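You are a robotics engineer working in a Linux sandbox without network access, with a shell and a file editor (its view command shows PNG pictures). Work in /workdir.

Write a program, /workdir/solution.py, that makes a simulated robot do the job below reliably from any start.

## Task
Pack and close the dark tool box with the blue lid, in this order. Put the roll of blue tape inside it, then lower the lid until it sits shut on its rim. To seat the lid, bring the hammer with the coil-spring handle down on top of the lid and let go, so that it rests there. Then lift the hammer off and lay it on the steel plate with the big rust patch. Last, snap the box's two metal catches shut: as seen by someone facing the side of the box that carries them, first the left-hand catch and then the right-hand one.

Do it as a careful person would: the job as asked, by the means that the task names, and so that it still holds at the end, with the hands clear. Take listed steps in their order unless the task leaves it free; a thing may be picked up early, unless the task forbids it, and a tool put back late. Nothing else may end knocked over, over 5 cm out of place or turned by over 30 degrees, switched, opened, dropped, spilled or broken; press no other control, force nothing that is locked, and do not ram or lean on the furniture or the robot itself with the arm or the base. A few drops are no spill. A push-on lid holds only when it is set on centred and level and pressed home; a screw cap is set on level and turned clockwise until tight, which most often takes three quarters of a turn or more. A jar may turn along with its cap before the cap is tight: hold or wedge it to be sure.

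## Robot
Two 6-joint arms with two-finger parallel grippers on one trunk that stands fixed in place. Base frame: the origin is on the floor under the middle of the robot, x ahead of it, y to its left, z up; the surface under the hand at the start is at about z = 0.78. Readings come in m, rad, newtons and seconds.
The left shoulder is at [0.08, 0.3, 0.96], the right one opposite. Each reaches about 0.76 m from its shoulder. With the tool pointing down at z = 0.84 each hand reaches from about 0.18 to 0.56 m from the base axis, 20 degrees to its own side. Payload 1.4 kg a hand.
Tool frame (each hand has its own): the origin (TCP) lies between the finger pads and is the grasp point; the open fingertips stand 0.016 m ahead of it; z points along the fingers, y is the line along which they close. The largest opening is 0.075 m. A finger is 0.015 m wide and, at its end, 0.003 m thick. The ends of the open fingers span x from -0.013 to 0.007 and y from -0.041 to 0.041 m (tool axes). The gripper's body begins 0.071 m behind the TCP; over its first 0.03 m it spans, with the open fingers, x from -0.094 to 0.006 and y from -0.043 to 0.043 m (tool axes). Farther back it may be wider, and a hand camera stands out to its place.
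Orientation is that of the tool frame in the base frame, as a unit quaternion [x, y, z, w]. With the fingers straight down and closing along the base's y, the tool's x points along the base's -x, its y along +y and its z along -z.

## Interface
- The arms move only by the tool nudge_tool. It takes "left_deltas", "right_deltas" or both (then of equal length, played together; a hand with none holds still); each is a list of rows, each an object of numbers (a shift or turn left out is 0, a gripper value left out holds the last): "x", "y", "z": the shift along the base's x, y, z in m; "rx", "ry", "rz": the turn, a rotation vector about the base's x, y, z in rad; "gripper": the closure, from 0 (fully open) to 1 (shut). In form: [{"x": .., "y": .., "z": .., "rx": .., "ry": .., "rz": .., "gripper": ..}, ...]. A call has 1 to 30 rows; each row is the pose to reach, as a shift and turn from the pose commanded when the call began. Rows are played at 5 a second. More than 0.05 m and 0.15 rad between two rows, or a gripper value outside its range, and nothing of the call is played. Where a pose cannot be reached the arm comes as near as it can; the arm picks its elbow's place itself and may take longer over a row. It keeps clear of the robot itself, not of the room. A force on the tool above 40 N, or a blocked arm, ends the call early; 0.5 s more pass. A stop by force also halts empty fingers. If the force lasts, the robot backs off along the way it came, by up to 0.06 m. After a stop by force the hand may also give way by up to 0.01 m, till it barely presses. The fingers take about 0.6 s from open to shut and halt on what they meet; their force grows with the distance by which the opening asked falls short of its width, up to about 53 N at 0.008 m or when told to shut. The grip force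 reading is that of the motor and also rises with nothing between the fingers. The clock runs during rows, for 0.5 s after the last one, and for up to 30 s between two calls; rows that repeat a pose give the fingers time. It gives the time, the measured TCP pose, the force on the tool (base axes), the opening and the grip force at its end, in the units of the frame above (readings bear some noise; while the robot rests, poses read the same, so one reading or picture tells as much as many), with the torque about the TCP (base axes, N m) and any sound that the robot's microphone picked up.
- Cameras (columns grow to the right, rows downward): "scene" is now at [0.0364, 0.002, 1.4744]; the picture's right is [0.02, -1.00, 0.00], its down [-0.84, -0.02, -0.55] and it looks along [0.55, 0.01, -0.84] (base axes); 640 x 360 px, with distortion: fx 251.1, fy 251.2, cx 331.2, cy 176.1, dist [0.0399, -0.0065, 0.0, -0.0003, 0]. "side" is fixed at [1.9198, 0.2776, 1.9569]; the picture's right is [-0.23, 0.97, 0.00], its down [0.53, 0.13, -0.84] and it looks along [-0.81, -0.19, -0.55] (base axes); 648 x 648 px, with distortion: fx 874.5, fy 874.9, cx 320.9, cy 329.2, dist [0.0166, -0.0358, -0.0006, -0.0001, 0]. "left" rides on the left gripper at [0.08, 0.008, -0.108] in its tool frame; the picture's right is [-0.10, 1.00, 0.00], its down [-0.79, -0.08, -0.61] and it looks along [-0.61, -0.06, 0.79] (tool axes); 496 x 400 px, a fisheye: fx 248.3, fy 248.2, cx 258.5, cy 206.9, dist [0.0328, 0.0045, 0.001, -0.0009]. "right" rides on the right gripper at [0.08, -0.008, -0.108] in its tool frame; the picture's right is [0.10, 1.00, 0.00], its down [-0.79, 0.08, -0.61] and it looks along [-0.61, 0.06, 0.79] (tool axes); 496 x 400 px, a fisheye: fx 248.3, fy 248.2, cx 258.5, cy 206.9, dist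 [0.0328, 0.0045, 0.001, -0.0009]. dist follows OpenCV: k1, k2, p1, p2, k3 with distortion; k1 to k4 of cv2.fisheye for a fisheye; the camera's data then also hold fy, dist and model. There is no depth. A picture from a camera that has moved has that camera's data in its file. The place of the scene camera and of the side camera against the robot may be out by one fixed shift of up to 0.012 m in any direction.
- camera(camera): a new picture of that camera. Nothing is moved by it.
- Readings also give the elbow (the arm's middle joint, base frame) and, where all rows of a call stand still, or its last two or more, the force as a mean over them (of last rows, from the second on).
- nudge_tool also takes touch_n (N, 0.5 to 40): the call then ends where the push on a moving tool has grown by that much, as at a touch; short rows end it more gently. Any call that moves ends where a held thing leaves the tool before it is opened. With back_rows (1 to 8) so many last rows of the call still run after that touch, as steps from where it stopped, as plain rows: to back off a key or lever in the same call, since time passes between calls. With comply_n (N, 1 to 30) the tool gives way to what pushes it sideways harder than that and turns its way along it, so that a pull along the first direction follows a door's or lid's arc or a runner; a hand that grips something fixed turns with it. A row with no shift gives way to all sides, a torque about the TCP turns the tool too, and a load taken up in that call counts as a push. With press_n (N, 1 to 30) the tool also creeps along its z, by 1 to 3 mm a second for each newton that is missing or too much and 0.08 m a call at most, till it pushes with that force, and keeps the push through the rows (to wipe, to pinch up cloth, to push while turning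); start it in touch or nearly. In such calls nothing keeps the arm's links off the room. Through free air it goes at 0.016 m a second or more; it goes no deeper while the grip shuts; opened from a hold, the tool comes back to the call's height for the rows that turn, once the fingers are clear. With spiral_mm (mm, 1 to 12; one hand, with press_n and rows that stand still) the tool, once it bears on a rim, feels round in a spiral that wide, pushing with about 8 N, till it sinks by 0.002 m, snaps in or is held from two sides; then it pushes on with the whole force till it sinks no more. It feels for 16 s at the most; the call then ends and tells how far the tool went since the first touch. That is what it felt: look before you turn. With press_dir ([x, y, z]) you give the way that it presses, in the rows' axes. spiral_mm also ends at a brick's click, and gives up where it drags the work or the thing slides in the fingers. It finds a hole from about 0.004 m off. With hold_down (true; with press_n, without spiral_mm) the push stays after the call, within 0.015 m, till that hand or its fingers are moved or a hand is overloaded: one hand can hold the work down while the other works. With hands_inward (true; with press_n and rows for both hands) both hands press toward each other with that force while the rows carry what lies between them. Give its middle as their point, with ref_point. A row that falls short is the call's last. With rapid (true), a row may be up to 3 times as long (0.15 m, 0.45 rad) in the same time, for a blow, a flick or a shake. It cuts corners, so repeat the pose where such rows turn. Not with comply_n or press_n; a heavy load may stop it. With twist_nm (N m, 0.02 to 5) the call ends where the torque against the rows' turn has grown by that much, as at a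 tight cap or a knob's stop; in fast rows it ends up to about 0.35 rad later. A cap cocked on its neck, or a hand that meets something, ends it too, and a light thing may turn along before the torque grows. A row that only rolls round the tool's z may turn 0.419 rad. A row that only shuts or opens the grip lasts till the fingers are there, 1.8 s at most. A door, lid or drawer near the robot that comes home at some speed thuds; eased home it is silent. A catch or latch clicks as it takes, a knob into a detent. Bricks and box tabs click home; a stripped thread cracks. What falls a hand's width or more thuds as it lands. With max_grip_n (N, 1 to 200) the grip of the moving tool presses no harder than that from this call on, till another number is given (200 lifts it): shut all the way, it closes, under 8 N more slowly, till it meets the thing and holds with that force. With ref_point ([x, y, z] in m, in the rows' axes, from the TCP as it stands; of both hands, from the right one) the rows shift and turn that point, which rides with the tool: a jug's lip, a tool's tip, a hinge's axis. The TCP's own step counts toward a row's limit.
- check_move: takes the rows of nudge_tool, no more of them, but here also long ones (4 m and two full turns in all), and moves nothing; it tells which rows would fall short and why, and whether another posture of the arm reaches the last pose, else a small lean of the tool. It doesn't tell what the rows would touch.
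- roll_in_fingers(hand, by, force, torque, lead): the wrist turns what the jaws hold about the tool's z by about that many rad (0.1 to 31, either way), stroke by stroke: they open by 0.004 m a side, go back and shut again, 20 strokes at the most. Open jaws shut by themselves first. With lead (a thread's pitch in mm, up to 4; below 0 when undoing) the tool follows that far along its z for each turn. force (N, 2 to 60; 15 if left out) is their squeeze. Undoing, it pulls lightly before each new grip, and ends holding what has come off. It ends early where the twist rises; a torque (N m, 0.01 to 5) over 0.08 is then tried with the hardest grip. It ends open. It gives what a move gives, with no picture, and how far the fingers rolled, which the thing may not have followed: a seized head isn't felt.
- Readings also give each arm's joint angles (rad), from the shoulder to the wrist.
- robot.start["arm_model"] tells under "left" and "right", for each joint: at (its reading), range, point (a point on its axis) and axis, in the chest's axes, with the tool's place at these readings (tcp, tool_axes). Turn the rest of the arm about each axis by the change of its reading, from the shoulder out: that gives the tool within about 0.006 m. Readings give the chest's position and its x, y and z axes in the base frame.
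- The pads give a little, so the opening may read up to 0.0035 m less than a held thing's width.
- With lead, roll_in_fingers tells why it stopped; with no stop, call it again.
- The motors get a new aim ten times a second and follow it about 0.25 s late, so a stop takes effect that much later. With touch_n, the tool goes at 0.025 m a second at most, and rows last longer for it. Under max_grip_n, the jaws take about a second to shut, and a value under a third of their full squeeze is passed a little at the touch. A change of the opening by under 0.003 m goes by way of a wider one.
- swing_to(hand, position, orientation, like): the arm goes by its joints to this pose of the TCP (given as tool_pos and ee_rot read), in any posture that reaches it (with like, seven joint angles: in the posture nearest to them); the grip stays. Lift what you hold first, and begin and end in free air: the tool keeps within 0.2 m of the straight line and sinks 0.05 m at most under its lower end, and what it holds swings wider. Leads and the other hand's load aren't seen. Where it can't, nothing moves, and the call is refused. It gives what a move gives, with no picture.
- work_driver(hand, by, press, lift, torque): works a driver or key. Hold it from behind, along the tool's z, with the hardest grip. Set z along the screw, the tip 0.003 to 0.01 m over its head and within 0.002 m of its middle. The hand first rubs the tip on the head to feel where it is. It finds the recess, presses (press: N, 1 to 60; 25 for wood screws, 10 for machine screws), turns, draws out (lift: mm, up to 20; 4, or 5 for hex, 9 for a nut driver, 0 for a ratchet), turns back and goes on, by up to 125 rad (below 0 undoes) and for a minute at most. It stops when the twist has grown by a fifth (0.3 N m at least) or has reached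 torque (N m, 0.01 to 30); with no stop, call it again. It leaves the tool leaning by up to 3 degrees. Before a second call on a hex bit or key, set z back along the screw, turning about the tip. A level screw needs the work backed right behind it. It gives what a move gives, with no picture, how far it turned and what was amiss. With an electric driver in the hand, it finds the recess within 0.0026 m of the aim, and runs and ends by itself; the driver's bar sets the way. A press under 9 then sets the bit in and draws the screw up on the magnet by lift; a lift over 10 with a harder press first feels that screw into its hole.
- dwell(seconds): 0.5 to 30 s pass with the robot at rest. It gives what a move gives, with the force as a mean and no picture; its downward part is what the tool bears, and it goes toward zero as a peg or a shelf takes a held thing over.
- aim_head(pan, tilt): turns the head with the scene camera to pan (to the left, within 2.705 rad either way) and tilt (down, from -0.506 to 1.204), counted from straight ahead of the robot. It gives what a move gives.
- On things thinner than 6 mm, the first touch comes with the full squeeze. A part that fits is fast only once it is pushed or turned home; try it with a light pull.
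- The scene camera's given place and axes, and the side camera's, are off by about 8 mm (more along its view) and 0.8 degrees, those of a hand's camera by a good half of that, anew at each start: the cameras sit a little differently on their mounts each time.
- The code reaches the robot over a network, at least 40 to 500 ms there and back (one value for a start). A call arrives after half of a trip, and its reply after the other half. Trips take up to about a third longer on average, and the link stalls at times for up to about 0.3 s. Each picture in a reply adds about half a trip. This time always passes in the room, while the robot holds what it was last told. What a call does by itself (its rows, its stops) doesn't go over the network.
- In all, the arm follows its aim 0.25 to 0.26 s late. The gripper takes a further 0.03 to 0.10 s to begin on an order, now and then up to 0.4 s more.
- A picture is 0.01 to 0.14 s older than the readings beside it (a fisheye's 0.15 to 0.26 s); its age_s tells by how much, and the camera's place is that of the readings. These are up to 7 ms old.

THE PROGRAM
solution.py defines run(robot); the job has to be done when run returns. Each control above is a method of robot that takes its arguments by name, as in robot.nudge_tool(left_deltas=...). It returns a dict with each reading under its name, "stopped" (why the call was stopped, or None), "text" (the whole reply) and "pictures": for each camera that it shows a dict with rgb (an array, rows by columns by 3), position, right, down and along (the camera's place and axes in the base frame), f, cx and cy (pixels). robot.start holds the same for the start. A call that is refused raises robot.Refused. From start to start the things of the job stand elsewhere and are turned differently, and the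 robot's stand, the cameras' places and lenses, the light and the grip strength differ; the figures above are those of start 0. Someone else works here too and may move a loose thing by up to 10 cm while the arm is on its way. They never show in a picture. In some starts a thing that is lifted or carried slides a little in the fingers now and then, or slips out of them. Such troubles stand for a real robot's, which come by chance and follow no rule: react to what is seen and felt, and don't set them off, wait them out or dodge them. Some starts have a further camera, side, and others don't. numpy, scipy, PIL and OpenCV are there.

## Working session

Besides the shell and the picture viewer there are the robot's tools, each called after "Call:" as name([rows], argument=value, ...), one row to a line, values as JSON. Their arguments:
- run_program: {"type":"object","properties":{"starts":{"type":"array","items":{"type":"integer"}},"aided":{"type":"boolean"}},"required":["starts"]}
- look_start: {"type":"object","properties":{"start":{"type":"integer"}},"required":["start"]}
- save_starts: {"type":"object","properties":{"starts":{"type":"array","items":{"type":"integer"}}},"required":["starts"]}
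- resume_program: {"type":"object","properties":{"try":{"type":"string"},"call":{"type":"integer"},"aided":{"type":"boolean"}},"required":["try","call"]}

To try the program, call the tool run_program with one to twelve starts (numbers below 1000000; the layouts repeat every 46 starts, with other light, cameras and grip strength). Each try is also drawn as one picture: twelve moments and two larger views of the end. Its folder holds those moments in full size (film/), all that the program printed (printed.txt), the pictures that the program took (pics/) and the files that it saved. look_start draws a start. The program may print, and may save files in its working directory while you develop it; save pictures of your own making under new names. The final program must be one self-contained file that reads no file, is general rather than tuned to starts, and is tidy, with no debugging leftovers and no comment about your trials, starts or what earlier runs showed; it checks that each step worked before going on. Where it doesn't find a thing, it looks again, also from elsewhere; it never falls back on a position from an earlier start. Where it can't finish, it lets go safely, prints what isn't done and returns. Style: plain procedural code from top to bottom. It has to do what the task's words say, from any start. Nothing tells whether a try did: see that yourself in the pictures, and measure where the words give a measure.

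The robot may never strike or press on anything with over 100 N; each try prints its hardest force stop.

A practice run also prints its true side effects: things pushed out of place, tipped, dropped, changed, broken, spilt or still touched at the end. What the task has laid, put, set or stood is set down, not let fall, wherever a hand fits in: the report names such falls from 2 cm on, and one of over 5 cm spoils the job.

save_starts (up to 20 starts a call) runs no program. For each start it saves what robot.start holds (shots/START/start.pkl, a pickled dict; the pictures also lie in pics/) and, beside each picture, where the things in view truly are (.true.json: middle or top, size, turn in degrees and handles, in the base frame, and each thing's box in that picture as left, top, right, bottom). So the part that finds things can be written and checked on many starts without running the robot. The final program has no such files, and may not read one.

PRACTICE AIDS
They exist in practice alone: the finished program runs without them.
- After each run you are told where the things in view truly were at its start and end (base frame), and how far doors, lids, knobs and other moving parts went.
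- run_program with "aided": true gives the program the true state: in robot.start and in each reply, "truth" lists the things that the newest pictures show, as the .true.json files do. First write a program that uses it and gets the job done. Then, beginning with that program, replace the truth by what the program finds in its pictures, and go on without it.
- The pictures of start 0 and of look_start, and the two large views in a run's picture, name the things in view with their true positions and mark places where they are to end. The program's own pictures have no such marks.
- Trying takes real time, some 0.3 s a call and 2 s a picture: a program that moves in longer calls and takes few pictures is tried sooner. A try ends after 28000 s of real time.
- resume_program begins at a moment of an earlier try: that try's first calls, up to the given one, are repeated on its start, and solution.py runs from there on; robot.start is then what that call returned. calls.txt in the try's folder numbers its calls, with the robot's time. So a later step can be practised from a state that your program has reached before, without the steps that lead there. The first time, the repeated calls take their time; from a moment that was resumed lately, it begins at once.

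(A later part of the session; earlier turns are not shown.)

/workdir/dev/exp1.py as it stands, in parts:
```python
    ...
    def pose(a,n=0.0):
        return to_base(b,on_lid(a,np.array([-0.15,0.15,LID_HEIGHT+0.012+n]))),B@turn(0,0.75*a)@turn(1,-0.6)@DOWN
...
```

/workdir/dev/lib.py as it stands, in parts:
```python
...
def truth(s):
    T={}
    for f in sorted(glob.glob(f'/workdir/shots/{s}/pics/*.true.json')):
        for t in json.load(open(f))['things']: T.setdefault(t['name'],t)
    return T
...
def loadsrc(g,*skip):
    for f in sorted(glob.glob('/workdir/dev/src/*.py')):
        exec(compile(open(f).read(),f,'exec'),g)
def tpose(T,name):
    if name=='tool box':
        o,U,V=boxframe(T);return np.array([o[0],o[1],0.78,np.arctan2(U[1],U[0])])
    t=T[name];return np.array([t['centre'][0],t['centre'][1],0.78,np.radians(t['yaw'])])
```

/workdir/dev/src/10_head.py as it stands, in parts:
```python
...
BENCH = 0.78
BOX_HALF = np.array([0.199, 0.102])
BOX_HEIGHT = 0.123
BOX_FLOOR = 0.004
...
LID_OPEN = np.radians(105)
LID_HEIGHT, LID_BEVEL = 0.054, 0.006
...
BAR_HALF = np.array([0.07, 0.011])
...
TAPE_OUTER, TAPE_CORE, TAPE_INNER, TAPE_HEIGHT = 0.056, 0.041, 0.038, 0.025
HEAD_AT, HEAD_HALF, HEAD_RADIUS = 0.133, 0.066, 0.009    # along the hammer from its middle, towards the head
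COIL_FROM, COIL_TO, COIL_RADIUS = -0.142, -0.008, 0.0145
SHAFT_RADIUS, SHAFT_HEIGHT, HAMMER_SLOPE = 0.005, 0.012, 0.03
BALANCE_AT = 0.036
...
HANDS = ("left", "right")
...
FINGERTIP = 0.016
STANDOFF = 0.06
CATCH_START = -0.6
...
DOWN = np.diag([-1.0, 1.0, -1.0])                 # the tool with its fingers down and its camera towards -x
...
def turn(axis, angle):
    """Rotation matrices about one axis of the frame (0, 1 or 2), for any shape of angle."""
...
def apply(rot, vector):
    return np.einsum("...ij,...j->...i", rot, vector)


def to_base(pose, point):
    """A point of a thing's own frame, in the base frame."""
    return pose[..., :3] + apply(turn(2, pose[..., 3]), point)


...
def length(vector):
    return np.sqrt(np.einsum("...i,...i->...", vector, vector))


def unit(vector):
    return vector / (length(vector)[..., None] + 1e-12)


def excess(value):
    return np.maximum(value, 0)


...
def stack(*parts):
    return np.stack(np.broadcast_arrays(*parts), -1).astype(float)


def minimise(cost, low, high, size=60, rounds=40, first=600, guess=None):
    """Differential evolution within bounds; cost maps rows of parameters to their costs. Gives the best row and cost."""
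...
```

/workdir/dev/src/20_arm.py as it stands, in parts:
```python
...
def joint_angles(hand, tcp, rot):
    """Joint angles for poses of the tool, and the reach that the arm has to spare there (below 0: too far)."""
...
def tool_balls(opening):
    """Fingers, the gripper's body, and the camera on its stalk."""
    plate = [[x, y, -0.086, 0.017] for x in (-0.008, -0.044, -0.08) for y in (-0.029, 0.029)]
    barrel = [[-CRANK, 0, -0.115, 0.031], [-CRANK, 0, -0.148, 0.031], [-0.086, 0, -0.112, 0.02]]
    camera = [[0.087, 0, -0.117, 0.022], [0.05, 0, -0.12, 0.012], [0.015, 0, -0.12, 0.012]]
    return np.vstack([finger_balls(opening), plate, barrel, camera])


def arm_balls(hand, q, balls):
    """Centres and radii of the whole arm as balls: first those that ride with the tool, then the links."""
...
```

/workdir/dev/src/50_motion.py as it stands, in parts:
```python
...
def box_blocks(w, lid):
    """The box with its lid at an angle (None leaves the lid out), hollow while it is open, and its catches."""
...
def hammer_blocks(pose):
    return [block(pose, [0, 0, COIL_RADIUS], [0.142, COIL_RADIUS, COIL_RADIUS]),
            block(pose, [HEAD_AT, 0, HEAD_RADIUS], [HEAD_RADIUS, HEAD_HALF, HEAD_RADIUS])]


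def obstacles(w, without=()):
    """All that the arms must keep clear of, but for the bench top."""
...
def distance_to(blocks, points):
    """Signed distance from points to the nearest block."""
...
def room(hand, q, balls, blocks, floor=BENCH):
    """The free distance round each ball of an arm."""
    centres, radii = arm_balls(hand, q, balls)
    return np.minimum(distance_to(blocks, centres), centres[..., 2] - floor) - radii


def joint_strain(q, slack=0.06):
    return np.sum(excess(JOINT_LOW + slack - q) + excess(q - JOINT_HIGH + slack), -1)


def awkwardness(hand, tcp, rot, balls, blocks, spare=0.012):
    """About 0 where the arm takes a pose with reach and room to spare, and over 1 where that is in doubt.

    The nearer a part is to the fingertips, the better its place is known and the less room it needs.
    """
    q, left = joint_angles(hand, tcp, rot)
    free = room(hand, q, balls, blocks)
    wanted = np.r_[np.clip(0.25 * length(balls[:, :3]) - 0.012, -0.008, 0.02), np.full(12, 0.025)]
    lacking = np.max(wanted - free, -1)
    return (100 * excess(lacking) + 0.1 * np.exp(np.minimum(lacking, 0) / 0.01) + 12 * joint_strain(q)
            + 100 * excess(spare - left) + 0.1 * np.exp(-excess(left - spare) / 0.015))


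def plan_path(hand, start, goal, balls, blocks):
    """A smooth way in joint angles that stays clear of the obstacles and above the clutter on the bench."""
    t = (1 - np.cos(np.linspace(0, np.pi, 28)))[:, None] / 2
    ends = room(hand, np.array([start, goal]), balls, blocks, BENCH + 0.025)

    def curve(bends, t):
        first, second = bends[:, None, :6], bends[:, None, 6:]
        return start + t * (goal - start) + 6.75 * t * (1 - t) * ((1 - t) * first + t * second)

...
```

View /workdir/dev/m0.png

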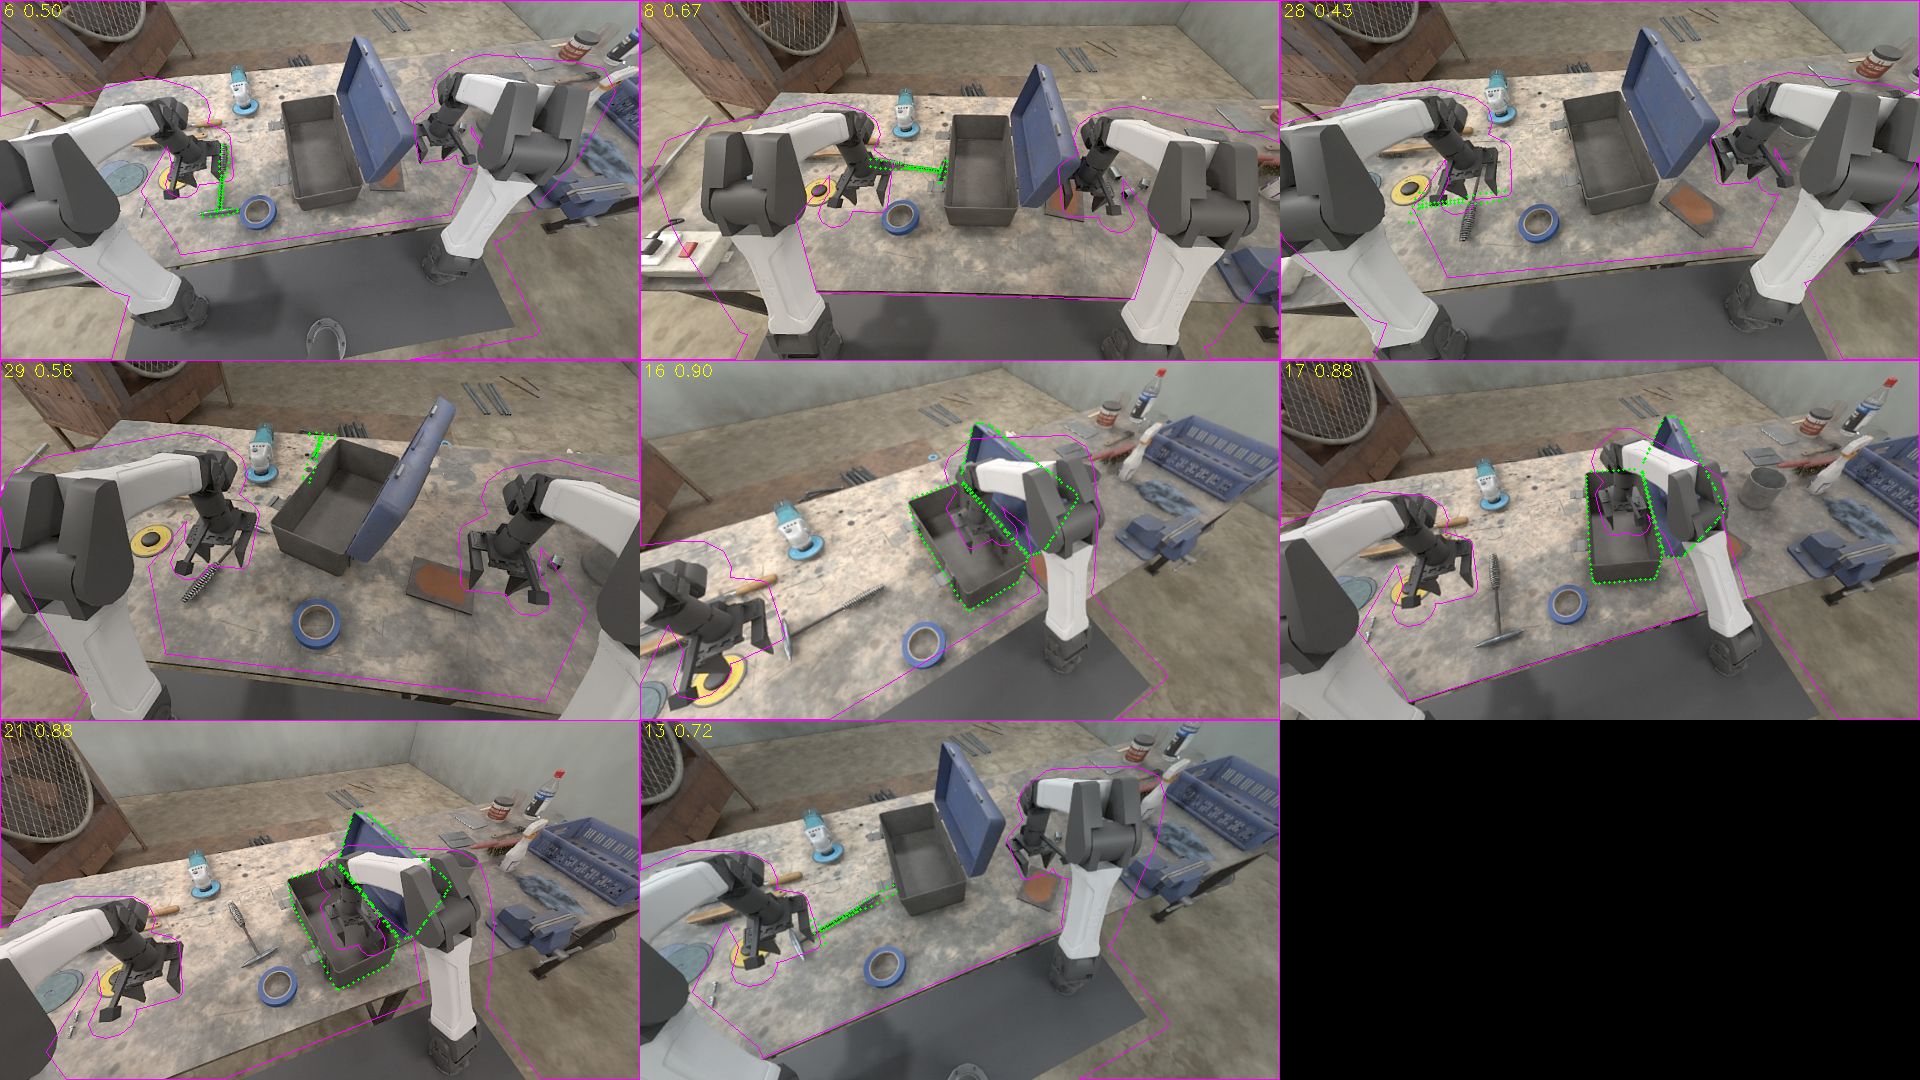

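```bash
cd /workdir; cat > dev/src/60_plans.py <<'E'


# ---------------------------------------------------------------- choosing grips and places

def astride(heading, pitch, tilt):
    """The tool with its fingers on either side of a level bar: pitched towards the bar's heading, tilted about it."""
    return turn(2, heading) @ turn(0, tilt) @ turn(1, -pitch) @ DOWN


def hold_of(name, choice):
    """The tool's place and axes in a loose thing's own frame, with the fingertips down on what the thing lies on.

    The choice for the tape holds side, pitch and heading; for the hammer it holds side, pitch, tilt and place.
    """
    side = np.where(choice[..., 0] < 0, -1, 1)
    if name == "tape":
        rot = astride(choice[..., 2], choice[..., 1], 0.0)
        return side[..., None] * (TAPE_OUTER + TAPE_INNER) / 2 * rot[..., 1] + 0.017 * Z, rot
    rot = astride(np.where(side < 0, np.pi, 0), choice[..., 1], choice[..., 2])
    return stack(choice[..., 3], 0, SHAFT_HEIGHT) - (0.005 + 0.006 * np.abs(choice[..., 2:3])) * rot[..., 2], rot


def tool_at(pose, hold):
    return to_base(pose, hold[0]), turn(2, pose[..., 3]) @ hold[1]


def backed_off(tcp, rot, by):
    """The way in and out: along the fingers, but steeper."""
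    return tcp + by * unit(Z - rot[..., 2])


def visit_cost(hand, pose, hold, blocks, opening, floor=BENCH):
    """How awkward it is to come to a hold on a thing at a pose."""
    tcp, rot = tool_at(pose, hold)
    tcps = np.array([backed_off(tcp, rot, by) for by in (0.0, STANDOFF)])
    return awkwardness(hand, tcps, rot[None], tool_balls(opening), blocks, floor).max(0)


def hammer_hold_cost(choice):
    """Near the point of balance, with the camera clear of the coil or the head, and little tilt."""
    point, rot = hold_of("hammer", choice)
    camera = point + apply(rot, CAMERA)
    gap = distance_to(hammer_blocks(np.zeros(4)), camera) - 0.022
    return 100 * excess(0.012 - gap) + 0.3 * ((choice[:, 3] - BALANCE_AT) / 0.025) ** 2 + 1.5 * choice[:, 2] ** 2


def plan_tape(w):
    """The hand, its grip on the wall of the roll, and the roll's place in the box."""
    blocks = obstacles(w, ["tape"])
    walls = [(centre, axes, half + 0.008) for centre, axes, half in box_blocks(w, w["lid"])]

    def cost(rows):
        hold = hold_of("tape", rows)
        goal = in_box(w["box"], stack(rows[:, 3], rows[:, 4], BOX_FLOOR, rows[:, 5] - rows[:, 2]))
        return (visit_cost(hand, w["tape"], hold, blocks, 0.05) + visit_cost(hand, goal, hold, walls, 0.036)
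                + 0.1 * rows[:, 1] ** 2 + 5 * np.abs(rows[:, 4]))

    plans = []
    for hand in HANDS:
        row, value = minimise(cost, [-1, -0.2, -np.pi, -0.11, -0.025, -1.2], [1, 0.8, np.pi, 0.08, 0.025, 1.2], 50, 50, 900)
        plans.append((value, hand, hold_of("tape", row), np.array([row[3], row[4], BOX_FLOOR, row[5] - row[2]]), row))
    return min(plans, key=lambda plan: plan[0])


def in_box(box, pose):
    """A pose in the box's frame, in the base frame."""
    return np.concatenate([to_base(box, pose[..., :3]), box[3] + pose[..., 3:]], -1)


def unsteadiness(pose):
    """0 where the hammer, at a pose in the box's frame, has head and coil well on the lid and keeps off the bar."""
    def beyond(points, margin):
        own = to_base(pose[:, None], np.array(points, float))[..., :2]
        return excess(np.abs(own) - (BOX_HALF - margin)).sum((1, 2))

    parts = np.r_[stack(np.linspace(COIL_FROM, HEAD_AT, 10), 0, 0), stack(HEAD_AT, np.linspace(-HEAD_HALF, HEAD_HALF, 5), 0)]
    gap = distance_to([(np.zeros(3), np.eye(3), np.array([0.083, BAR_HALF[1], 1]))], to_base(pose[:, None], parts))
    return (100 * beyond([[HEAD_AT, 0, 0], [-0.05, 0, 0]], 0.022) + 100 * excess(0.032 - gap.min(1))
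            + 3 * beyond([[COIL_FROM, 0, 0], [HEAD_AT, -0.04, 0], [HEAD_AT, 0.04, 0]], 0.01))


def plan_seating(w):
    """The left hand's grip on the hammer and the hammer's place on the lid, where the right hand can take it over."""
    blocks, top = obstacles(w, ["hammer"]), BOX_HEIGHT + LID_HEIGHT

    def place(rows):
        """The rows give the hammer's point of balance."""
        return stack(rows[..., 8] - BALANCE_AT * np.cos(rows[..., 10]), rows[..., 9] - BALANCE_AT * np.sin(rows[..., 10]), top, rows[..., 10])

    def cost(rows):
        first, second = hold_of("hammer", rows[:, :4]), hold_of("hammer", rows[:, 4:8])
        goal = in_box(w["box"], place(rows))
        return (visit_cost("left", w["hammer"], first, blocks, 0.04) + visit_cost("left", goal, first, blocks, 0.03)
                + visit_cost("right", goal, second, blocks, 0.04) + unsteadiness(place(rows))
                + hammer_hold_cost(rows[:, :4]) + hammer_hold_cost(rows[:, 4:8]))

    row, value = minimise(cost, HOLD_LOW * 2 + [-0.18, -0.08, -4], HOLD_HIGH * 2 + [0.05, 0.08, 4], 90, 130, 3000)
    return value, "left", hold_of("hammer", row), place(row), row
E
python3 - <<'E'
p='/workdir/dev/src/50_motion.py';s=open(p).read()
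s=s.replace("def awkwardness(hand, tcp, rot, balls, blocks, spare=0.012):","def awkwardness(hand, tcp, rot, balls, blocks, floor=BENCH, spare=0.01):").replace("free = room(hand, q, balls, blocks)\n","free = room(hand, q, balls, blocks, floor)\n")
s=s.replace("np.clip(0.25 * length(balls[:, :3]) - 0.012, -0.008, 0.02)","np.clip(0.2 * length(balls[:, :3]) - 0.012, -0.01, 0.015)").replace("np.full(12, 0.025)]","np.full(12, 0.022)]")
open(p,'w').write(s)
p='/workdir/dev/src/10_head.py';s=open(p).read()
s=s.replace("STANDOFF = 0.06","CAMERA = np.array([0.087, 0, -0.117])\nHOLD_LOW, HOLD_HIGH = [-1, -0.3, -0.6, 0.005], [1, 0.85, 0.6, 0.07]\nSTANDOFF = 0.06")
open(p,'w').write(s)
E
cat > dev/t_p.py <<'E'
import sys,time; sys.path.insert(0,'/workdir/dev')
from lib import *
loadsrc(globals())
np.set_printoptions(precision=2,suppress=True,linewidth=200)
def world(s):
    T=truth(s);return {'box':tpose(T,'tool box'),'lid':LID_OPEN,'open catches':['left','right'],'tape':tpose(T,'masking tape'),'hammer':tpose(T,'chipping hammer')},T
if __name__=='__main__':
  for s in eval(sys.argv[1]):
    w,T=world(s);t=time.time();a=plan_tape(w);t1=time.time();w['lid']=0;w['tape']=None;b=plan_seating(w)
    print(s,'tape %.2f'%a[0],a[1],a[4],'| ham %.2f'%b[0],b[4],'%.0f %.0f'%(t1-t,time.time()-t1),flush=True)
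E
(python3 dev/t_p.py "range(0,46,2)" > /tmp/a.txt &  python3 dev/t_p.py "range(1,46,2)" > /tmp/b.txt; wait); sort -n /tmp/a.txt /tmp/b.txt
```

```text
0 tape 0.21 right [ 0.92  0.71 -0.4   0.02 -0.01  0.51] | ham 0.60 [ 0.31  0.6   0.02  0.03  0.14  0.17  0.2   0.04 -0.13  0.   -1.06] 1 2
1 tape 0.21 right [-0.16  0.71 -0.    0.02  0.01 -0.52] | ham 0.11 [-0.91  0.71 -0.    0.04 -0.57  0.76 -0.    0.04 -0.08  0.05  3.13] 1 2
2 tape 1.55 right [ 1.    0.41  3.14 -0.04 -0.01  0.79] | ham 0.94 [ 0.81  0.52 -0.52  0.04  1.    0.6  -0.    0.04 -0.13 -0.    0.98] 1 2
3 tape 0.31 right [ 0.75  0.77 -2.12  0.02 -0.01  0.53] | ham 0.14 [-0.86  0.72 -0.1   0.04 -0.41  0.76  0.    0.04 -0.08  0.05  3.11] 1 2
4 tape 0.17 right [ 0.6   0.08  0.02 -0.06 -0.01 -0.15] | ham 0.16 [-0.05  0.72 -0.13  0.04 -0.7   0.75  0.    0.04 -0.08  0.05  3.11] 1 1
5 tape 0.19 right [-0.81  0.33 -3.14 -0.03  0.01  0.1 ] | ham 0.29 [-0.44  0.54 -0.28  0.04 -0.4   0.7   0.    0.04 -0.08  0.07 -3.  ] 1 1
6 tape 0.19 left [ 0.63  0.35 -2.35 -0.03 -0.01 -0.09] | ham 0.10 [-0.59  0.69 -0.01  0.04 -0.81  0.69 -0.01  0.04 -0.08  0.06  3.21] 1 1
7 tape 0.25 right [ 0.46  0.71 -0.1   0.01 -0.01 -0.09] | ham 0.11 [-0.62  0.71 -0.    0.04 -0.79  0.76  0.    0.04 -0.08  0.05  3.19] 1 1
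8 tape 0.22 left [-0.72  0.71  1.41  0.02  0.01 -0.52] | ham 0.57 [ 0.8   0.57  0.29  0.04 -0.28  0.73  0.01  0.04 -0.12  0.   -2.09] 1 1
9 tape 0.20 right [-0.88  0.37 -1.07 -0.03  0.01  0.1 ] | ham 0.39 [-0.7   0.6  -0.35  0.03 -0.86  0.75  0.    0.04 -0.08  0.07  3.28] 0 1
10 tape 0.17 right [ 0.67  0.12  0.05 -0.05 -0.01 -0.15] | ham 0.54 [ 0.28  0.6   0.28  0.04 -0.96  0.73 -0.    0.04 -0.12  0.   -2.08] 1 1
11 tape 0.21 left [ 0.36  0.51 -2.06 -0.   -0.02 -0.09] | ham 0.44 [ 0.59  0.6   0.15  0.04 -0.23  0.73 -0.    0.04 -0.12  0.   -2.08] 1 2
12 tape 0.21 right [ 0.78  0.71 -1.29  0.03 -0.01  0.5 ] | ham 0.61 [-0.59  0.74  0.31  0.04  0.28  0.6  -0.    0.04 -0.13 -0.    1.06] 1 2
13 tape 0.21 right [ 0.62  0.71 -2.41  0.02 -0.01  0.52] | ham 0.52 [-0.46  0.71  0.04  0.04 -0.38  0.38  0.24  0.04 -0.12 -0.01  2.16] 1 2
14 tape 0.20 right [ 1.    0.46 -0.17 -0.01 -0.01 -0.1 ] | ham 0.10 [-0.56  0.71 -0.    0.04 -0.67  0.75  0.    0.04 -0.08  0.05  3.16] 1 2
15 tape 0.21 right [ 0.46  0.71 -1.76  0.02 -0.01  0.51] | ham 0.11 [-0.86  0.71 -0.    0.04 -0.95  0.76 -0.    0.04 -0.08  0.05  3.12] 1 2
16 tape 0.13 right [-0.69 -0.2  -1.22 -0.1   0.01  0.24] | ham 1.00 [-0.85  0.75  0.52  0.04 -0.04 -0.1   0.    0.04 -0.14 -0.    1.06] 1 3
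17 tape 0.17 right [ 0.97  0.12  0.06 -0.05 -0.01 -0.15] | ham 0.21 [-0.62  0.76 -0.15  0.03 -0.65  0.75  0.    0.04 -0.08  0.05 -3.15] 1 3
18 tape 0.16 right [ 0.57  0.04 -0.24 -0.06 -0.01 -0.16] | ham 0.75 [-0.64  0.74  0.39  0.04  0.88  0.6   0.    0.04 -0.13 -0.    1.06] 1 2
19 tape 0.57 right [ 0.91  0.79 -1.63  0.01 -0.    0.61] | ham 0.84 [ 0.1  -0.18  0.58  0.04 -0.34  0.77  0.01  0.04 -0.08  0.05 -2.92] 1 3
20 tape 0.21 right [ 0.1   0.34 -0.12 -0.03 -0.01 -0.09] | ham 0.48 [ 0.84  0.58 -0.    0.04 -0.21  0.31 -0.17  0.04 -0.13  0.   -1.06] 1 3
21 tape 0.14 right [ 0.08 -0.2   1.05 -0.1  -0.01 -0.27] | ham 0.32 [-0.56  0.73 -0.24  0.04 -0.09  0.74 -0.    0.04 -0.08  0.07  3.01] 1 3
22 tape 0.19 left [ 0.13  0.43 -2.36 -0.01 -0.02 -0.1 ] | ham 0.10 [-0.3   0.7  -0.    0.04 -0.51  0.74  0.    0.04 -0.08  0.05  3.19] 1 3
23 tape 0.19 left [ 0.45  0.28 -0.58 -0.04 -0.01 -0.1 ] | ham 0.10 [-0.57  0.68  0.    0.04 -0.49  0.74 -0.    0.04 -0.08  0.05  3.29] 1 3
24 tape 0.17 right [-0.32  0.13  3.14 -0.04  0.01  0.12] | ham 0.17 [-0.77  0.73 -0.14  0.04 -0.23  0.75 -0.    0.04 -0.08  0.05  3.11] 1 3
25 tape 0.21 left [ 0.39  0.53 -1.67 -0.   -0.02 -0.09] | ham 0.10 [-0.9   0.71  0.    0.04 -0.25  0.75  0.    0.04 -0.08 -0.04 -3.41] 1 3
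26 tape 0.21 right [-0.9   0.71 -2.85  0.02  0.01 -0.5 ] | ham 0.61 [ 0.67  0.6   0.33  0.04 -0.09  0.73  0.    0.04 -0.13  0.   -2.08] 1 2
27 tape 0.20 right [ 0.3   0.43 -0.24 -0.02 -0.01 -0.09] | ham 0.10 [-0.38  0.71 -0.    0.04 -0.95  0.75  0.    0.04 -0.08  0.06  3.24] 1 2
28 tape 0.21 right [ 0.77  0.71  1.6   0.04 -0.01  0.49] | ham 0.50 [ 0.87  0.6   0.23  0.04 -0.64  0.73  0.    0.04 -0.12  0.   -2.08] 1 2
29 tape 0.29 left [ 0.85  0.76 -0.58  0.01 -0.01  0.56] | ham 2.14 [ 0.93  0.55 -0.2   0.03  0.46  0.68 -0.17  0.01 -0.14 -0.    1.06] 1 2
30 tape 0.59 left [-0.42  0.79 -2.21  0.01  0.   -0.58] | ham 0.60 [-0.14  0.7   0.16  0.04 -0.14 -0.3   0.23  0.04 -0.12 -0.    2.08] 1 2
31 tape 0.27 left [-0.77  0.74 -1.05  0.02  0.01 -0.53] | ham 0.19 [-0.69  0.71 -0.04  0.04 -0.71  0.81  0.08  0.04 -0.08  0.04  3.41] 1 2
32 tape 0.25 left [-0.77  0.78 -2.23  0.02  0.01 -0.54] | ham 0.46 [ 0.12  0.6   0.    0.04 -0.41  0.35 -0.14  0.04 -0.13  0.   -1.06] 1 2
33 tape 0.21 right [ 0.48  0.71 -2.92  0.02 -0.01  0.52] | ham 0.32 [-0.8   0.74 -0.23  0.04 -0.74  0.75  0.    0.04 -0.08  0.06  3.01] 1 2
34 tape 0.19 right [ 0.43  0.35 -2.79 -0.03 -0.01 -0.09] | ham 0.85 [-0.86  0.49  0.47  0.04  0.3   0.6  -0.01  0.04 -0.13 -0.    1.06] 1 2
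35 tape 0.17 right [ 0.3  -0.03 -0.39 -0.06 -0.01 -0.13] | ham 0.52 [ 0.89  0.23  0.43  0.04 -0.43  0.76  0.    0.04 -0.08  0.07 -3.  ] 1 2
36 tape 0.21 right [-0.71  0.71  1.96  0.02  0.01 -0.51] | ham 1.17 [-0.79  0.76  0.6   0.04 -0.74 -0.3   0.01  0.04 -0.14 -0.    1.06] 1 2
37 tape 0.21 right [ 0.75  0.71 -3.02  0.06 -0.01  0.5 ] | ham 0.14 [-0.46  0.72 -0.09  0.04 -0.43  0.75 -0.    0.04 -0.08  0.05  3.11] 1 2
38 tape 0.21 left [ 0.51  0.49 -0.55 -0.01 -0.01 -0.09] | ham 0.56 [ 1.   -0.09 -0.23  0.03  0.26  0.57 -0.01  0.03 -0.13 -0.    1.05] 1 1
39 tape 0.17 right [ 0.43  0.14  0.11 -0.05 -0.01 -0.15] | ham 0.12 [-0.77  0.71 -0.02  0.04 -0.6   0.76  0.01  0.04 -0.08  0.05 -3.17] 1 2
40 tape 0.21 right [ 0.74  0.71  1.75  0.02 -0.01  0.5 ] | ham 3.83 [ 0.56  0.59 -0.6   0.03  0.55  0.6  -0.    0.04 -0.09  0.08  0.28] 0 1
41 tape 0.21 right [ 0.69  0.71 -2.23  0.02 -0.01  0.51] | ham 0.64 [-0.78 -0.29 -0.33  0.04 -0.78  0.68 -0.01  0.04 -0.12  0.01 -2.09] 0 1
42 tape 0.19 right [ 0.58  0.35 -0.19 -0.03 -0.01 -0.09] | ham 0.10 [-0.47  0.7  -0.    0.04 -0.77  0.75  0.    0.04 -0.08  0.05  3.14] 0 1
43 tape 0.29 right [-0.71  0.72 -3.1   0.01  0.02  0.03] | ham 1.45 [ 0.9   0.59  0.6   0.02  0.13  0.49  0.3   0.04 -0.14  0.   -1.06] 0 1
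44 tape 0.21 right [ 0.18  0.71 -0.16  0.02 -0.01  0.48] | ham 0.41 [-0.3   0.24 -0.39  0.03 -0.26  0.75 -0.    0.04 -0.08  0.06  3.32] 0 1
45 tape 0.17 left [ 0.5   0.06 -1.26 -0.06 -0.01 -0.16] | ham 0.10 [-0.74  0.7  -0.    0.04 -0.8   0.76  0.    0.04 -0.08 -0.05  3.14] 0 1
```

```bash
cd /workdir; python3 - <<'E'
p='/workdir/dev/src/50_motion.py';s=open(p).read()
i=s.index("def awkwardness");j=s.index("def plan_path")
s=s[:i]+'''def awkwardness(hand, tcp, rot, balls, blocks):
    """About 0 where the arm takes a pose with reach and room to spare, and over 1 where that is in doubt.

    The nearer a part is to the fingertips, the better its place is known and the less room it needs. Height above the
    bench is welcome too, for what else may lie there.
    """
    q, spare = joint_angles(hand, tcp, rot)
    centres, radii = arm_balls(hand, q, balls)
    height = centres[..., 2] - BENCH - radii
    free = np.minimum(distance_to(blocks, centres) - radii, height)
    back = np.r_[length(balls[:, :3]), np.full(12, 0.17)]
    lacking = np.max(np.clip(0.2 * back - 0.012, -0.01, 0.022) * np.where(back < 0.16, 0.8, 1) - free, -1)
    body = back > 0.06
    return (100 * excess(lacking) + 12 * joint_strain(q) + 100 * excess(0.01 - spare)
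            + 0.3 * np.exp(-excess(free[..., body].min(-1)) / 0.02) + 0.3 * np.exp(-excess(height[..., body].min(-1)) / 0.03)
            + 0.3 * np.exp(-excess(spare) / 0.02))


'''+s[j:]
open(p,'w').write(s)
p='/workdir/dev/src/60_plans.py';s=open(p).read()
s=s.replace("def visit_cost(hand, pose, hold, blocks, opening, floor=BENCH):","def visit_cost(hand, pose, hold, blocks, opening):").replace("tool_balls(opening), blocks, floor)","tool_balls(opening), blocks)")
i=s.index("def plan_seating")
s=s[:i]+'''def plan_seating(w):
    """The left hand's grip on the hammer and the hammer's place on the lid, where the right hand can take it over."""
    blocks, top = obstacles(w, ["hammer"]), BOX_HEIGHT + LID_HEIGHT

    def place(rows):
        """The rows give the hammer's point of balance."""
        yaw = rows[..., 10]
        return stack(rows[..., 8] - BALANCE_AT * np.cos(yaw), rows[..., 9] - BALANCE_AT * np.sin(yaw), top, yaw)

    def leaning(rows):
        return hold_of("hammer", rows[..., :4] + stack(0, 0, rows[..., 11], 0))

    def cost(rows):
        goal = in_box(w["box"], place(rows))
        return (visit_cost("left", w["hammer"], hold_of("hammer", rows[:, :4]), blocks, 0.04)
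                + visit_cost("left", goal, leaning(rows), blocks, 0.025) + 2 * np.abs(rows[:, 11])
                + visit_cost("right", goal, hold_of("hammer", rows[:, 4:8]), blocks, 0.04) + unsteadiness(place(rows))
                + hammer_hold_cost(rows[:, :4]) + hammer_hold_cost(rows[:, 4:8]))

    plans = [minimise(cost, HOLD_LOW * 2 + [-0.18, -0.08, yaw - 0.9, -0.3], HOLD_HIGH * 2 + [0.0, 0.08, yaw + 0.9, 0.3], 50, 80, 1200)
             for yaw in np.radians([0, 90, 180, 270])]
    row, value = min(plans, key=lambda plan: plan[1])
    return value, "left", hold_of("hammer", row), place(row), row
'''
s=s.replace("100 * beyond([[HEAD_AT, 0, 0], [-0.05, 0, 0]], 0.022)","100 * beyond([[HEAD_AT, 0, 0], [-0.04, 0, 0]], 0.022)")
s=s.replace("+ 1.5 * choice[:, 2] ** 2","+ 1.5 * choice[:, 2] ** 2 + 0.2 * choice[:, 1] ** 2").replace("0.1 * rows[:, 1] ** 2","0.2 * rows[:, 1] ** 2")
open(p,'w').write(s)
E
(python3 dev/t_p.py "range(0,46,2)" > /tmp/a.txt &  python3 dev/t_p.py "range(1,46,2)" > /tmp/b.txt; wait); sort -n /tmp/a.txt /tmp/b.txt | sed 's/  */ /g'
```

```text
0 tape 0.47 right [ 0.68 0.54 -0.58 0. -0.02 0.5 ] | ham 0.82 [ 0.48 0.61 0.09 0.03 -0.64 0.14 -0.23 0.04 -0.13 0.01 5.1 0. ] 1 4
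1 tape 0.43 right [-0.72 0.49 -0.19 -0. 0.02 -0.21] | ham 0.41 [-0.36 0.54 -0.18 0.04 -0.55 0.63 0.05 0.04 -0.08 0.07 3.29 -0. ] 1 4
2 tape 2.20 right [ 0.41 0.46 2.99 -0.11 -0. 0.2 ] | ham 1.12 [ 0.11 0.18 0.51 0.04 -0.62 0.6 -0.05 0.04 -0.14 0.01 4.32 0. ] 1 4
3 tape 0.87 right [ 0.91 0.76 -2.13 0.01 -0.01 0.54] | ham 0.51 [-0.71 0.58 -0.27 0.04 -0.21 0.62 0.04 0.04 -0.08 0.07 3.29 -0. ] 1 4
4 tape 0.30 right [ 0.96 0.05 -0.33 -0.07 -0.02 -0.24] | ham 0.45 [-0.47 0.57 -0.29 0.04 -0.3 0.38 -0.01 0.04 -0.08 0.07 3.29 -0. ] 1 4
5 tape 0.36 right [ 0.71 0.38 -1.77 -0.02 -0.02 -0. ] | ham 0.83 [-0.07 -0.14 -0.39 0.04 -0.62 0.23 -0.04 0.04 -0.14 0.01 4.31 -0. ] 1 4
6 tape 0.39 right [ 0.44 0.42 -0.33 -0.02 -0.02 0. ] | ham 0.26 [-0.65 0.48 -0.09 0.04 -0.19 0.5 0.01 0.04 -0.08 0.07 3.29 -0. ] 1 4
7 tape 0.61 right [ 0.57 0.63 -0.07 0. -0.01 -0.01] | ham 0.43 [-0.63 0.57 -0.16 0.04 -0.5 0.64 0.08 0.04 -0.08 0.06 3.24 -0. ] 1 4
8 tape 0.51 left [ 0.66 0.48 2.71 -0.02 -0.02 -0.22] | ham 0.73 [ 0.35 0.22 0.34 0.04 -0.27 0.54 -0.04 0.04 -0.12 0.01 4.11 0. ] 1 4
9 tape 0.37 right [-0.67 0.4 -0.77 -0.02 0.02 -0. ] | ham 0.69 [-0.08 0.6 -0.4 0.03 -0.85 0.58 0. 0.04 -0.08 0.07 3.29 0. ] 1 5
10 tape 0.32 right [ 0.85 0.09 -0.31 -0.06 -0.02 -0.24] | ham 0.42 [ 0.84 -0.23 0.25 0.04 -0.95 0.39 -0.01 0.04 -0.08 0.05 3.39 -0. ] 1 4
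11 tape 0.43 right [ 0.61 0.47 -0.38 -0. -0.02 0.32] | ham 0.62 [-0.4 -0.12 -0.25 0.04 -0.22 0.38 -0.05 0.04 -0.12 0.02 4.04 -0. ] 1 5
12 tape 0.46 right [ 0.69 0.52 -1.29 0. -0.03 0.33] | ham 0.77 [-0.82 0.5 0.33 0.04 0.32 0.41 -0.03 0.03 -0.14 -0.01 1.18 0. ] 1 4
13 tape 0.50 right [ 0.41 0.53 -2.57 0. -0.03 0.5 ] | ham 0.63 [-0.47 0.65 -0.27 0.04 -0.68 0.66 0.09 0.04 -0.08 0.07 3.29 -0. ] 1 4
14 tape 0.37 right [ 0.45 0.35 -0.37 -0.03 -0.02 0. ] | ham 0.43 [-0.33 0.61 -0.2 0.04 -0.45 0.31 0.07 0.04 -0.08 -0.04 2.87 0. ] 1 4
15 tape 0.44 right [ 0.99 0.49 -1.62 -0.01 -0.02 0.53] | ham 0.63 [-0.46 0.69 -0.25 0.04 -0.6 0.52 0.07 0.04 -0.08 -0.04 2.87 -0. ] 1 4
16 tape 0.29 right [-0.28 -0.2 -0.26 -0.11 0.01 0.33] | ham 0.90 [ 0.96 -0.3 0.33 0.04 -0.65 0.25 -0. 0.04 -0.08 0.08 3.18 0.15] 1 5
17 tape 0.31 right [ 1. 0.07 -0.29 -0.07 -0.02 -0.24] | ham 0.87 [-0.93 0.65 0.31 0.04 -0.87 -0.1 0.1 0.03 -0.13 -0.01 2.01 -0. ] 1 5
18 tape 0.29 right [ 0.37 -0.01 -0.37 -0.08 -0.02 -0.25] | ham 0.98 [-0.55 0.6 0.43 0.04 0.16 0.15 -0.05 0.04 -0.14 -0.01 1.18 -0. ] 1 5
19 tape 1.54 right [-0.34 0.8 -2.61 0.01 0.01 -0.01] | ham 1.35 [ 0.81 -0.06 0.5 0.04 -0.35 0.76 -0.04 0.04 -0.08 0.06 3.41 0.14] 1 5
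20 tape 0.39 right [ 0.92 0.4 -0.58 -0.02 -0.02 0. ] | ham 0.58 [ 0.56 -0.05 0.32 0.04 -0.7 0.49 -0.02 0.04 -0.09 0.04 3.53 0. ] 1 5
21 tape 0.30 right [ 0.51 0.07 -0.47 -0.06 -0.02 -0.24] | ham 0.60 [-0.3 0.59 -0.36 0.04 -0.62 0.27 -0. 0.04 -0.08 0.08 3.15 0. ] 1 5
22 tape 0.44 left [ 0.43 0.48 -2.39 -0.01 -0.02 0. ] | ham 0.23 [-0.5 0.43 -0.07 0.04 -0.5 0.47 0.01 0.04 -0.08 0.07 3.28 -0. ] 1 6
23 tape 0.39 left [ 0.1 0.22 -0.42 -0.04 -0.01 -0.07] | ham 0.30 [-0.35 0.45 -0.06 0.04 -1. 0.64 0.05 0.04 -0.08 0.06 3.31 -0. ] 1 6
24 tape 0.32 right [-0.66 0.1 3.1 -0.06 0.02 0.24] | ham 0.48 [-0.7 0.58 -0.3 0.04 -0.76 0.42 -0.01 0.04 -0.08 0.07 3.28 -0. ] 1 5
25 tape 0.41 left [ 0.89 0.38 -0.81 -0.03 -0.02 -0. ] | ham 0.38 [-0.97 0.6 -0.1 0.04 -0.12 0.44 0.09 0.04 -0.08 -0.04 2.87 -0. ] 1 6
26 tape 0.41 right [-0.75 0.49 -2.99 -0. 0.02 -0.18] | ham 0.77 [ 0.42 0.53 0.3 0.04 -0.33 0.44 -0.06 0.04 -0.14 0.01 4.32 0. ] 1 7
27 tape 0.37 right [ 0.98 0.33 -0.05 -0.03 -0.02 0. ] | ham 0.28 [-0.29 0.52 -0.11 0.04 -0.96 0.47 0.03 0.04 -0.08 0.06 3.26 0. ] 2 6
28 tape 0.40 right [ 0.98 0.47 1.59 -0.01 -0.02 0. ] | ham 0.46 [ 0.96 -0.11 0.28 0.04 -0.9 0.52 -0.01 0.04 -0.08 0.05 3.37 0. ] 1 6
29 tape 0.75 left [-0.94 0.7 -1.19 0.01 0.01 -0.56] | ham 1.12 [ 0.89 0.55 0.22 0.03 -0.25 0.79 -0.33 0.04 -0.15 0.01 5.1 -0. ] 1 5
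30 tape 0.99 left [-0.92 0.8 -2.94 0.01 0. -0.59] | ham 0.83 [-0.52 0.58 0.25 0.04 -0.5 -0.25 0.21 0.04 -0.14 -0.01 1.97 0. ] 1 6
31 tape 0.77 left [ 0.21 0.69 -0.06 0.01 -0.01 0.01] | ham 0.64 [-0.26 0.68 -0.19 0.04 -0.64 0.67 0.13 0.04 -0.08 -0.04 3.15 -0. ] 1 5
32 tape 0.53 right [ 0.49 0.42 -0.69 -0. -0.02 0.08] | ham 0.64 [ 0.17 0.52 0.23 0.03 -0.61 0.31 -0.06 0.04 -0.13 0.01 4.32 0. ] 1 5
33 tape 0.49 right [ 0.86 0.52 -3.02 -0. -0.03 0.51] | ham 0.72 [-0.19 0.6 -0.39 0.04 -0.94 0.61 0.03 0.04 -0.08 0.07 3.22 -0. ] 1 5
34 tape 0.36 right [ 0.55 0.37 -2.56 -0.02 -0.02 0. ] | ham 0.87 [ 0.67 0.61 0.07 0.03 0.94 0.04 0.14 0.04 -0.15 0.01 5.1 0. ] 1 6
35 tape 0.40 right [-0.3 0.31 3.14 -0.03 0.02 0. ] | ham 0.69 [ 0.53 0.24 0.45 0.04 -0.61 0.27 -0.02 0.04 -0.08 0.07 3.3 0. ] 1 6
36 tape 0.43 right [-0.55 0.49 1.87 -0.01 0.02 -0. ] | ham 1.50 [-0.13 0.64 0.53 0.04 -0.65 -0.25 0.05 0.03 -0.15 -0.01 1.16 0.09] 1 6
37 tape 0.34 right [-0.44 0.33 2.54 -0.03 0.02 0. ] | ham 0.70 [-0.89 0.65 0.08 0.04 -0.03 0.18 0.14 0.04 -0.13 -0. 2.12 -0. ] 1 6
38 tape 0.40 left [ 0.72 0.38 -1.2 -0.03 -0.02 0. ] | ham 0.62 [-0.8 0.56 0.13 0.04 -0.27 0.74 0.18 0.04 -0.08 0.05 3.11 -0. ] 1 5
39 tape 0.33 right [ 0.94 0.15 -0.23 -0.06 -0.02 -0.24] | ham 0.38 [-0.31 0.55 -0.21 0.04 -0.98 0.45 0. 0.04 -0.08 0.06 3.27 0. ] 1 5
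40 tape 0.50 right [ 1. 0.54 -1.71 0. -0.03 0.28] | ham 1.86 [ 0.78 0.59 0.36 0.02 -0.4 0.49 -0.17 0.04 -0.13 0.01 4.24 0.3 ] 1 5
41 tape 0.42 right [ 0.93 0.49 -1.99 -0. -0.03 0.53] | ham 0.80 [ 0.49 0.57 0.3 0.03 -0.89 0.46 -0.05 0.04 -0.14 0.01 4.32 0. ] 1 5
42 tape 0.36 right [ 0.41 0.3 -0.35 -0.03 -0.02 0. ] | ham 0.32 [-0.63 0.52 -0.13 0.04 -0.61 0.53 0.02 0.04 -0.08 0.07 3.28 -0. ] 1 5
43 tape 0.72 right [-0.77 0.66 -3.14 0.01 0.02 -0. ] | ham 1.39 [ 0.64 0.55 0.56 0.03 -0.82 0.61 -0.12 0.04 -0.14 0.01 4.32 0.03] 1 5
44 tape 0.39 right [ 0.22 0.39 -0.62 -0.02 -0.02 -0. ] | ham 0.67 [-0.66 0.26 -0.42 0.03 -0.84 0.52 -0.01 0.04 -0.08 0.04 3.41 -0. ] 1 4
45 tape 0.32 left [ 0.4 0.13 -0.26 -0.06 -0.02 -0.24] | ham 0.30 [-0.17 0.51 -0.07 0.04 -0.22 0.57 0.09 0.04 -0.08 -0.06 3.06 0. ] 1 4
```

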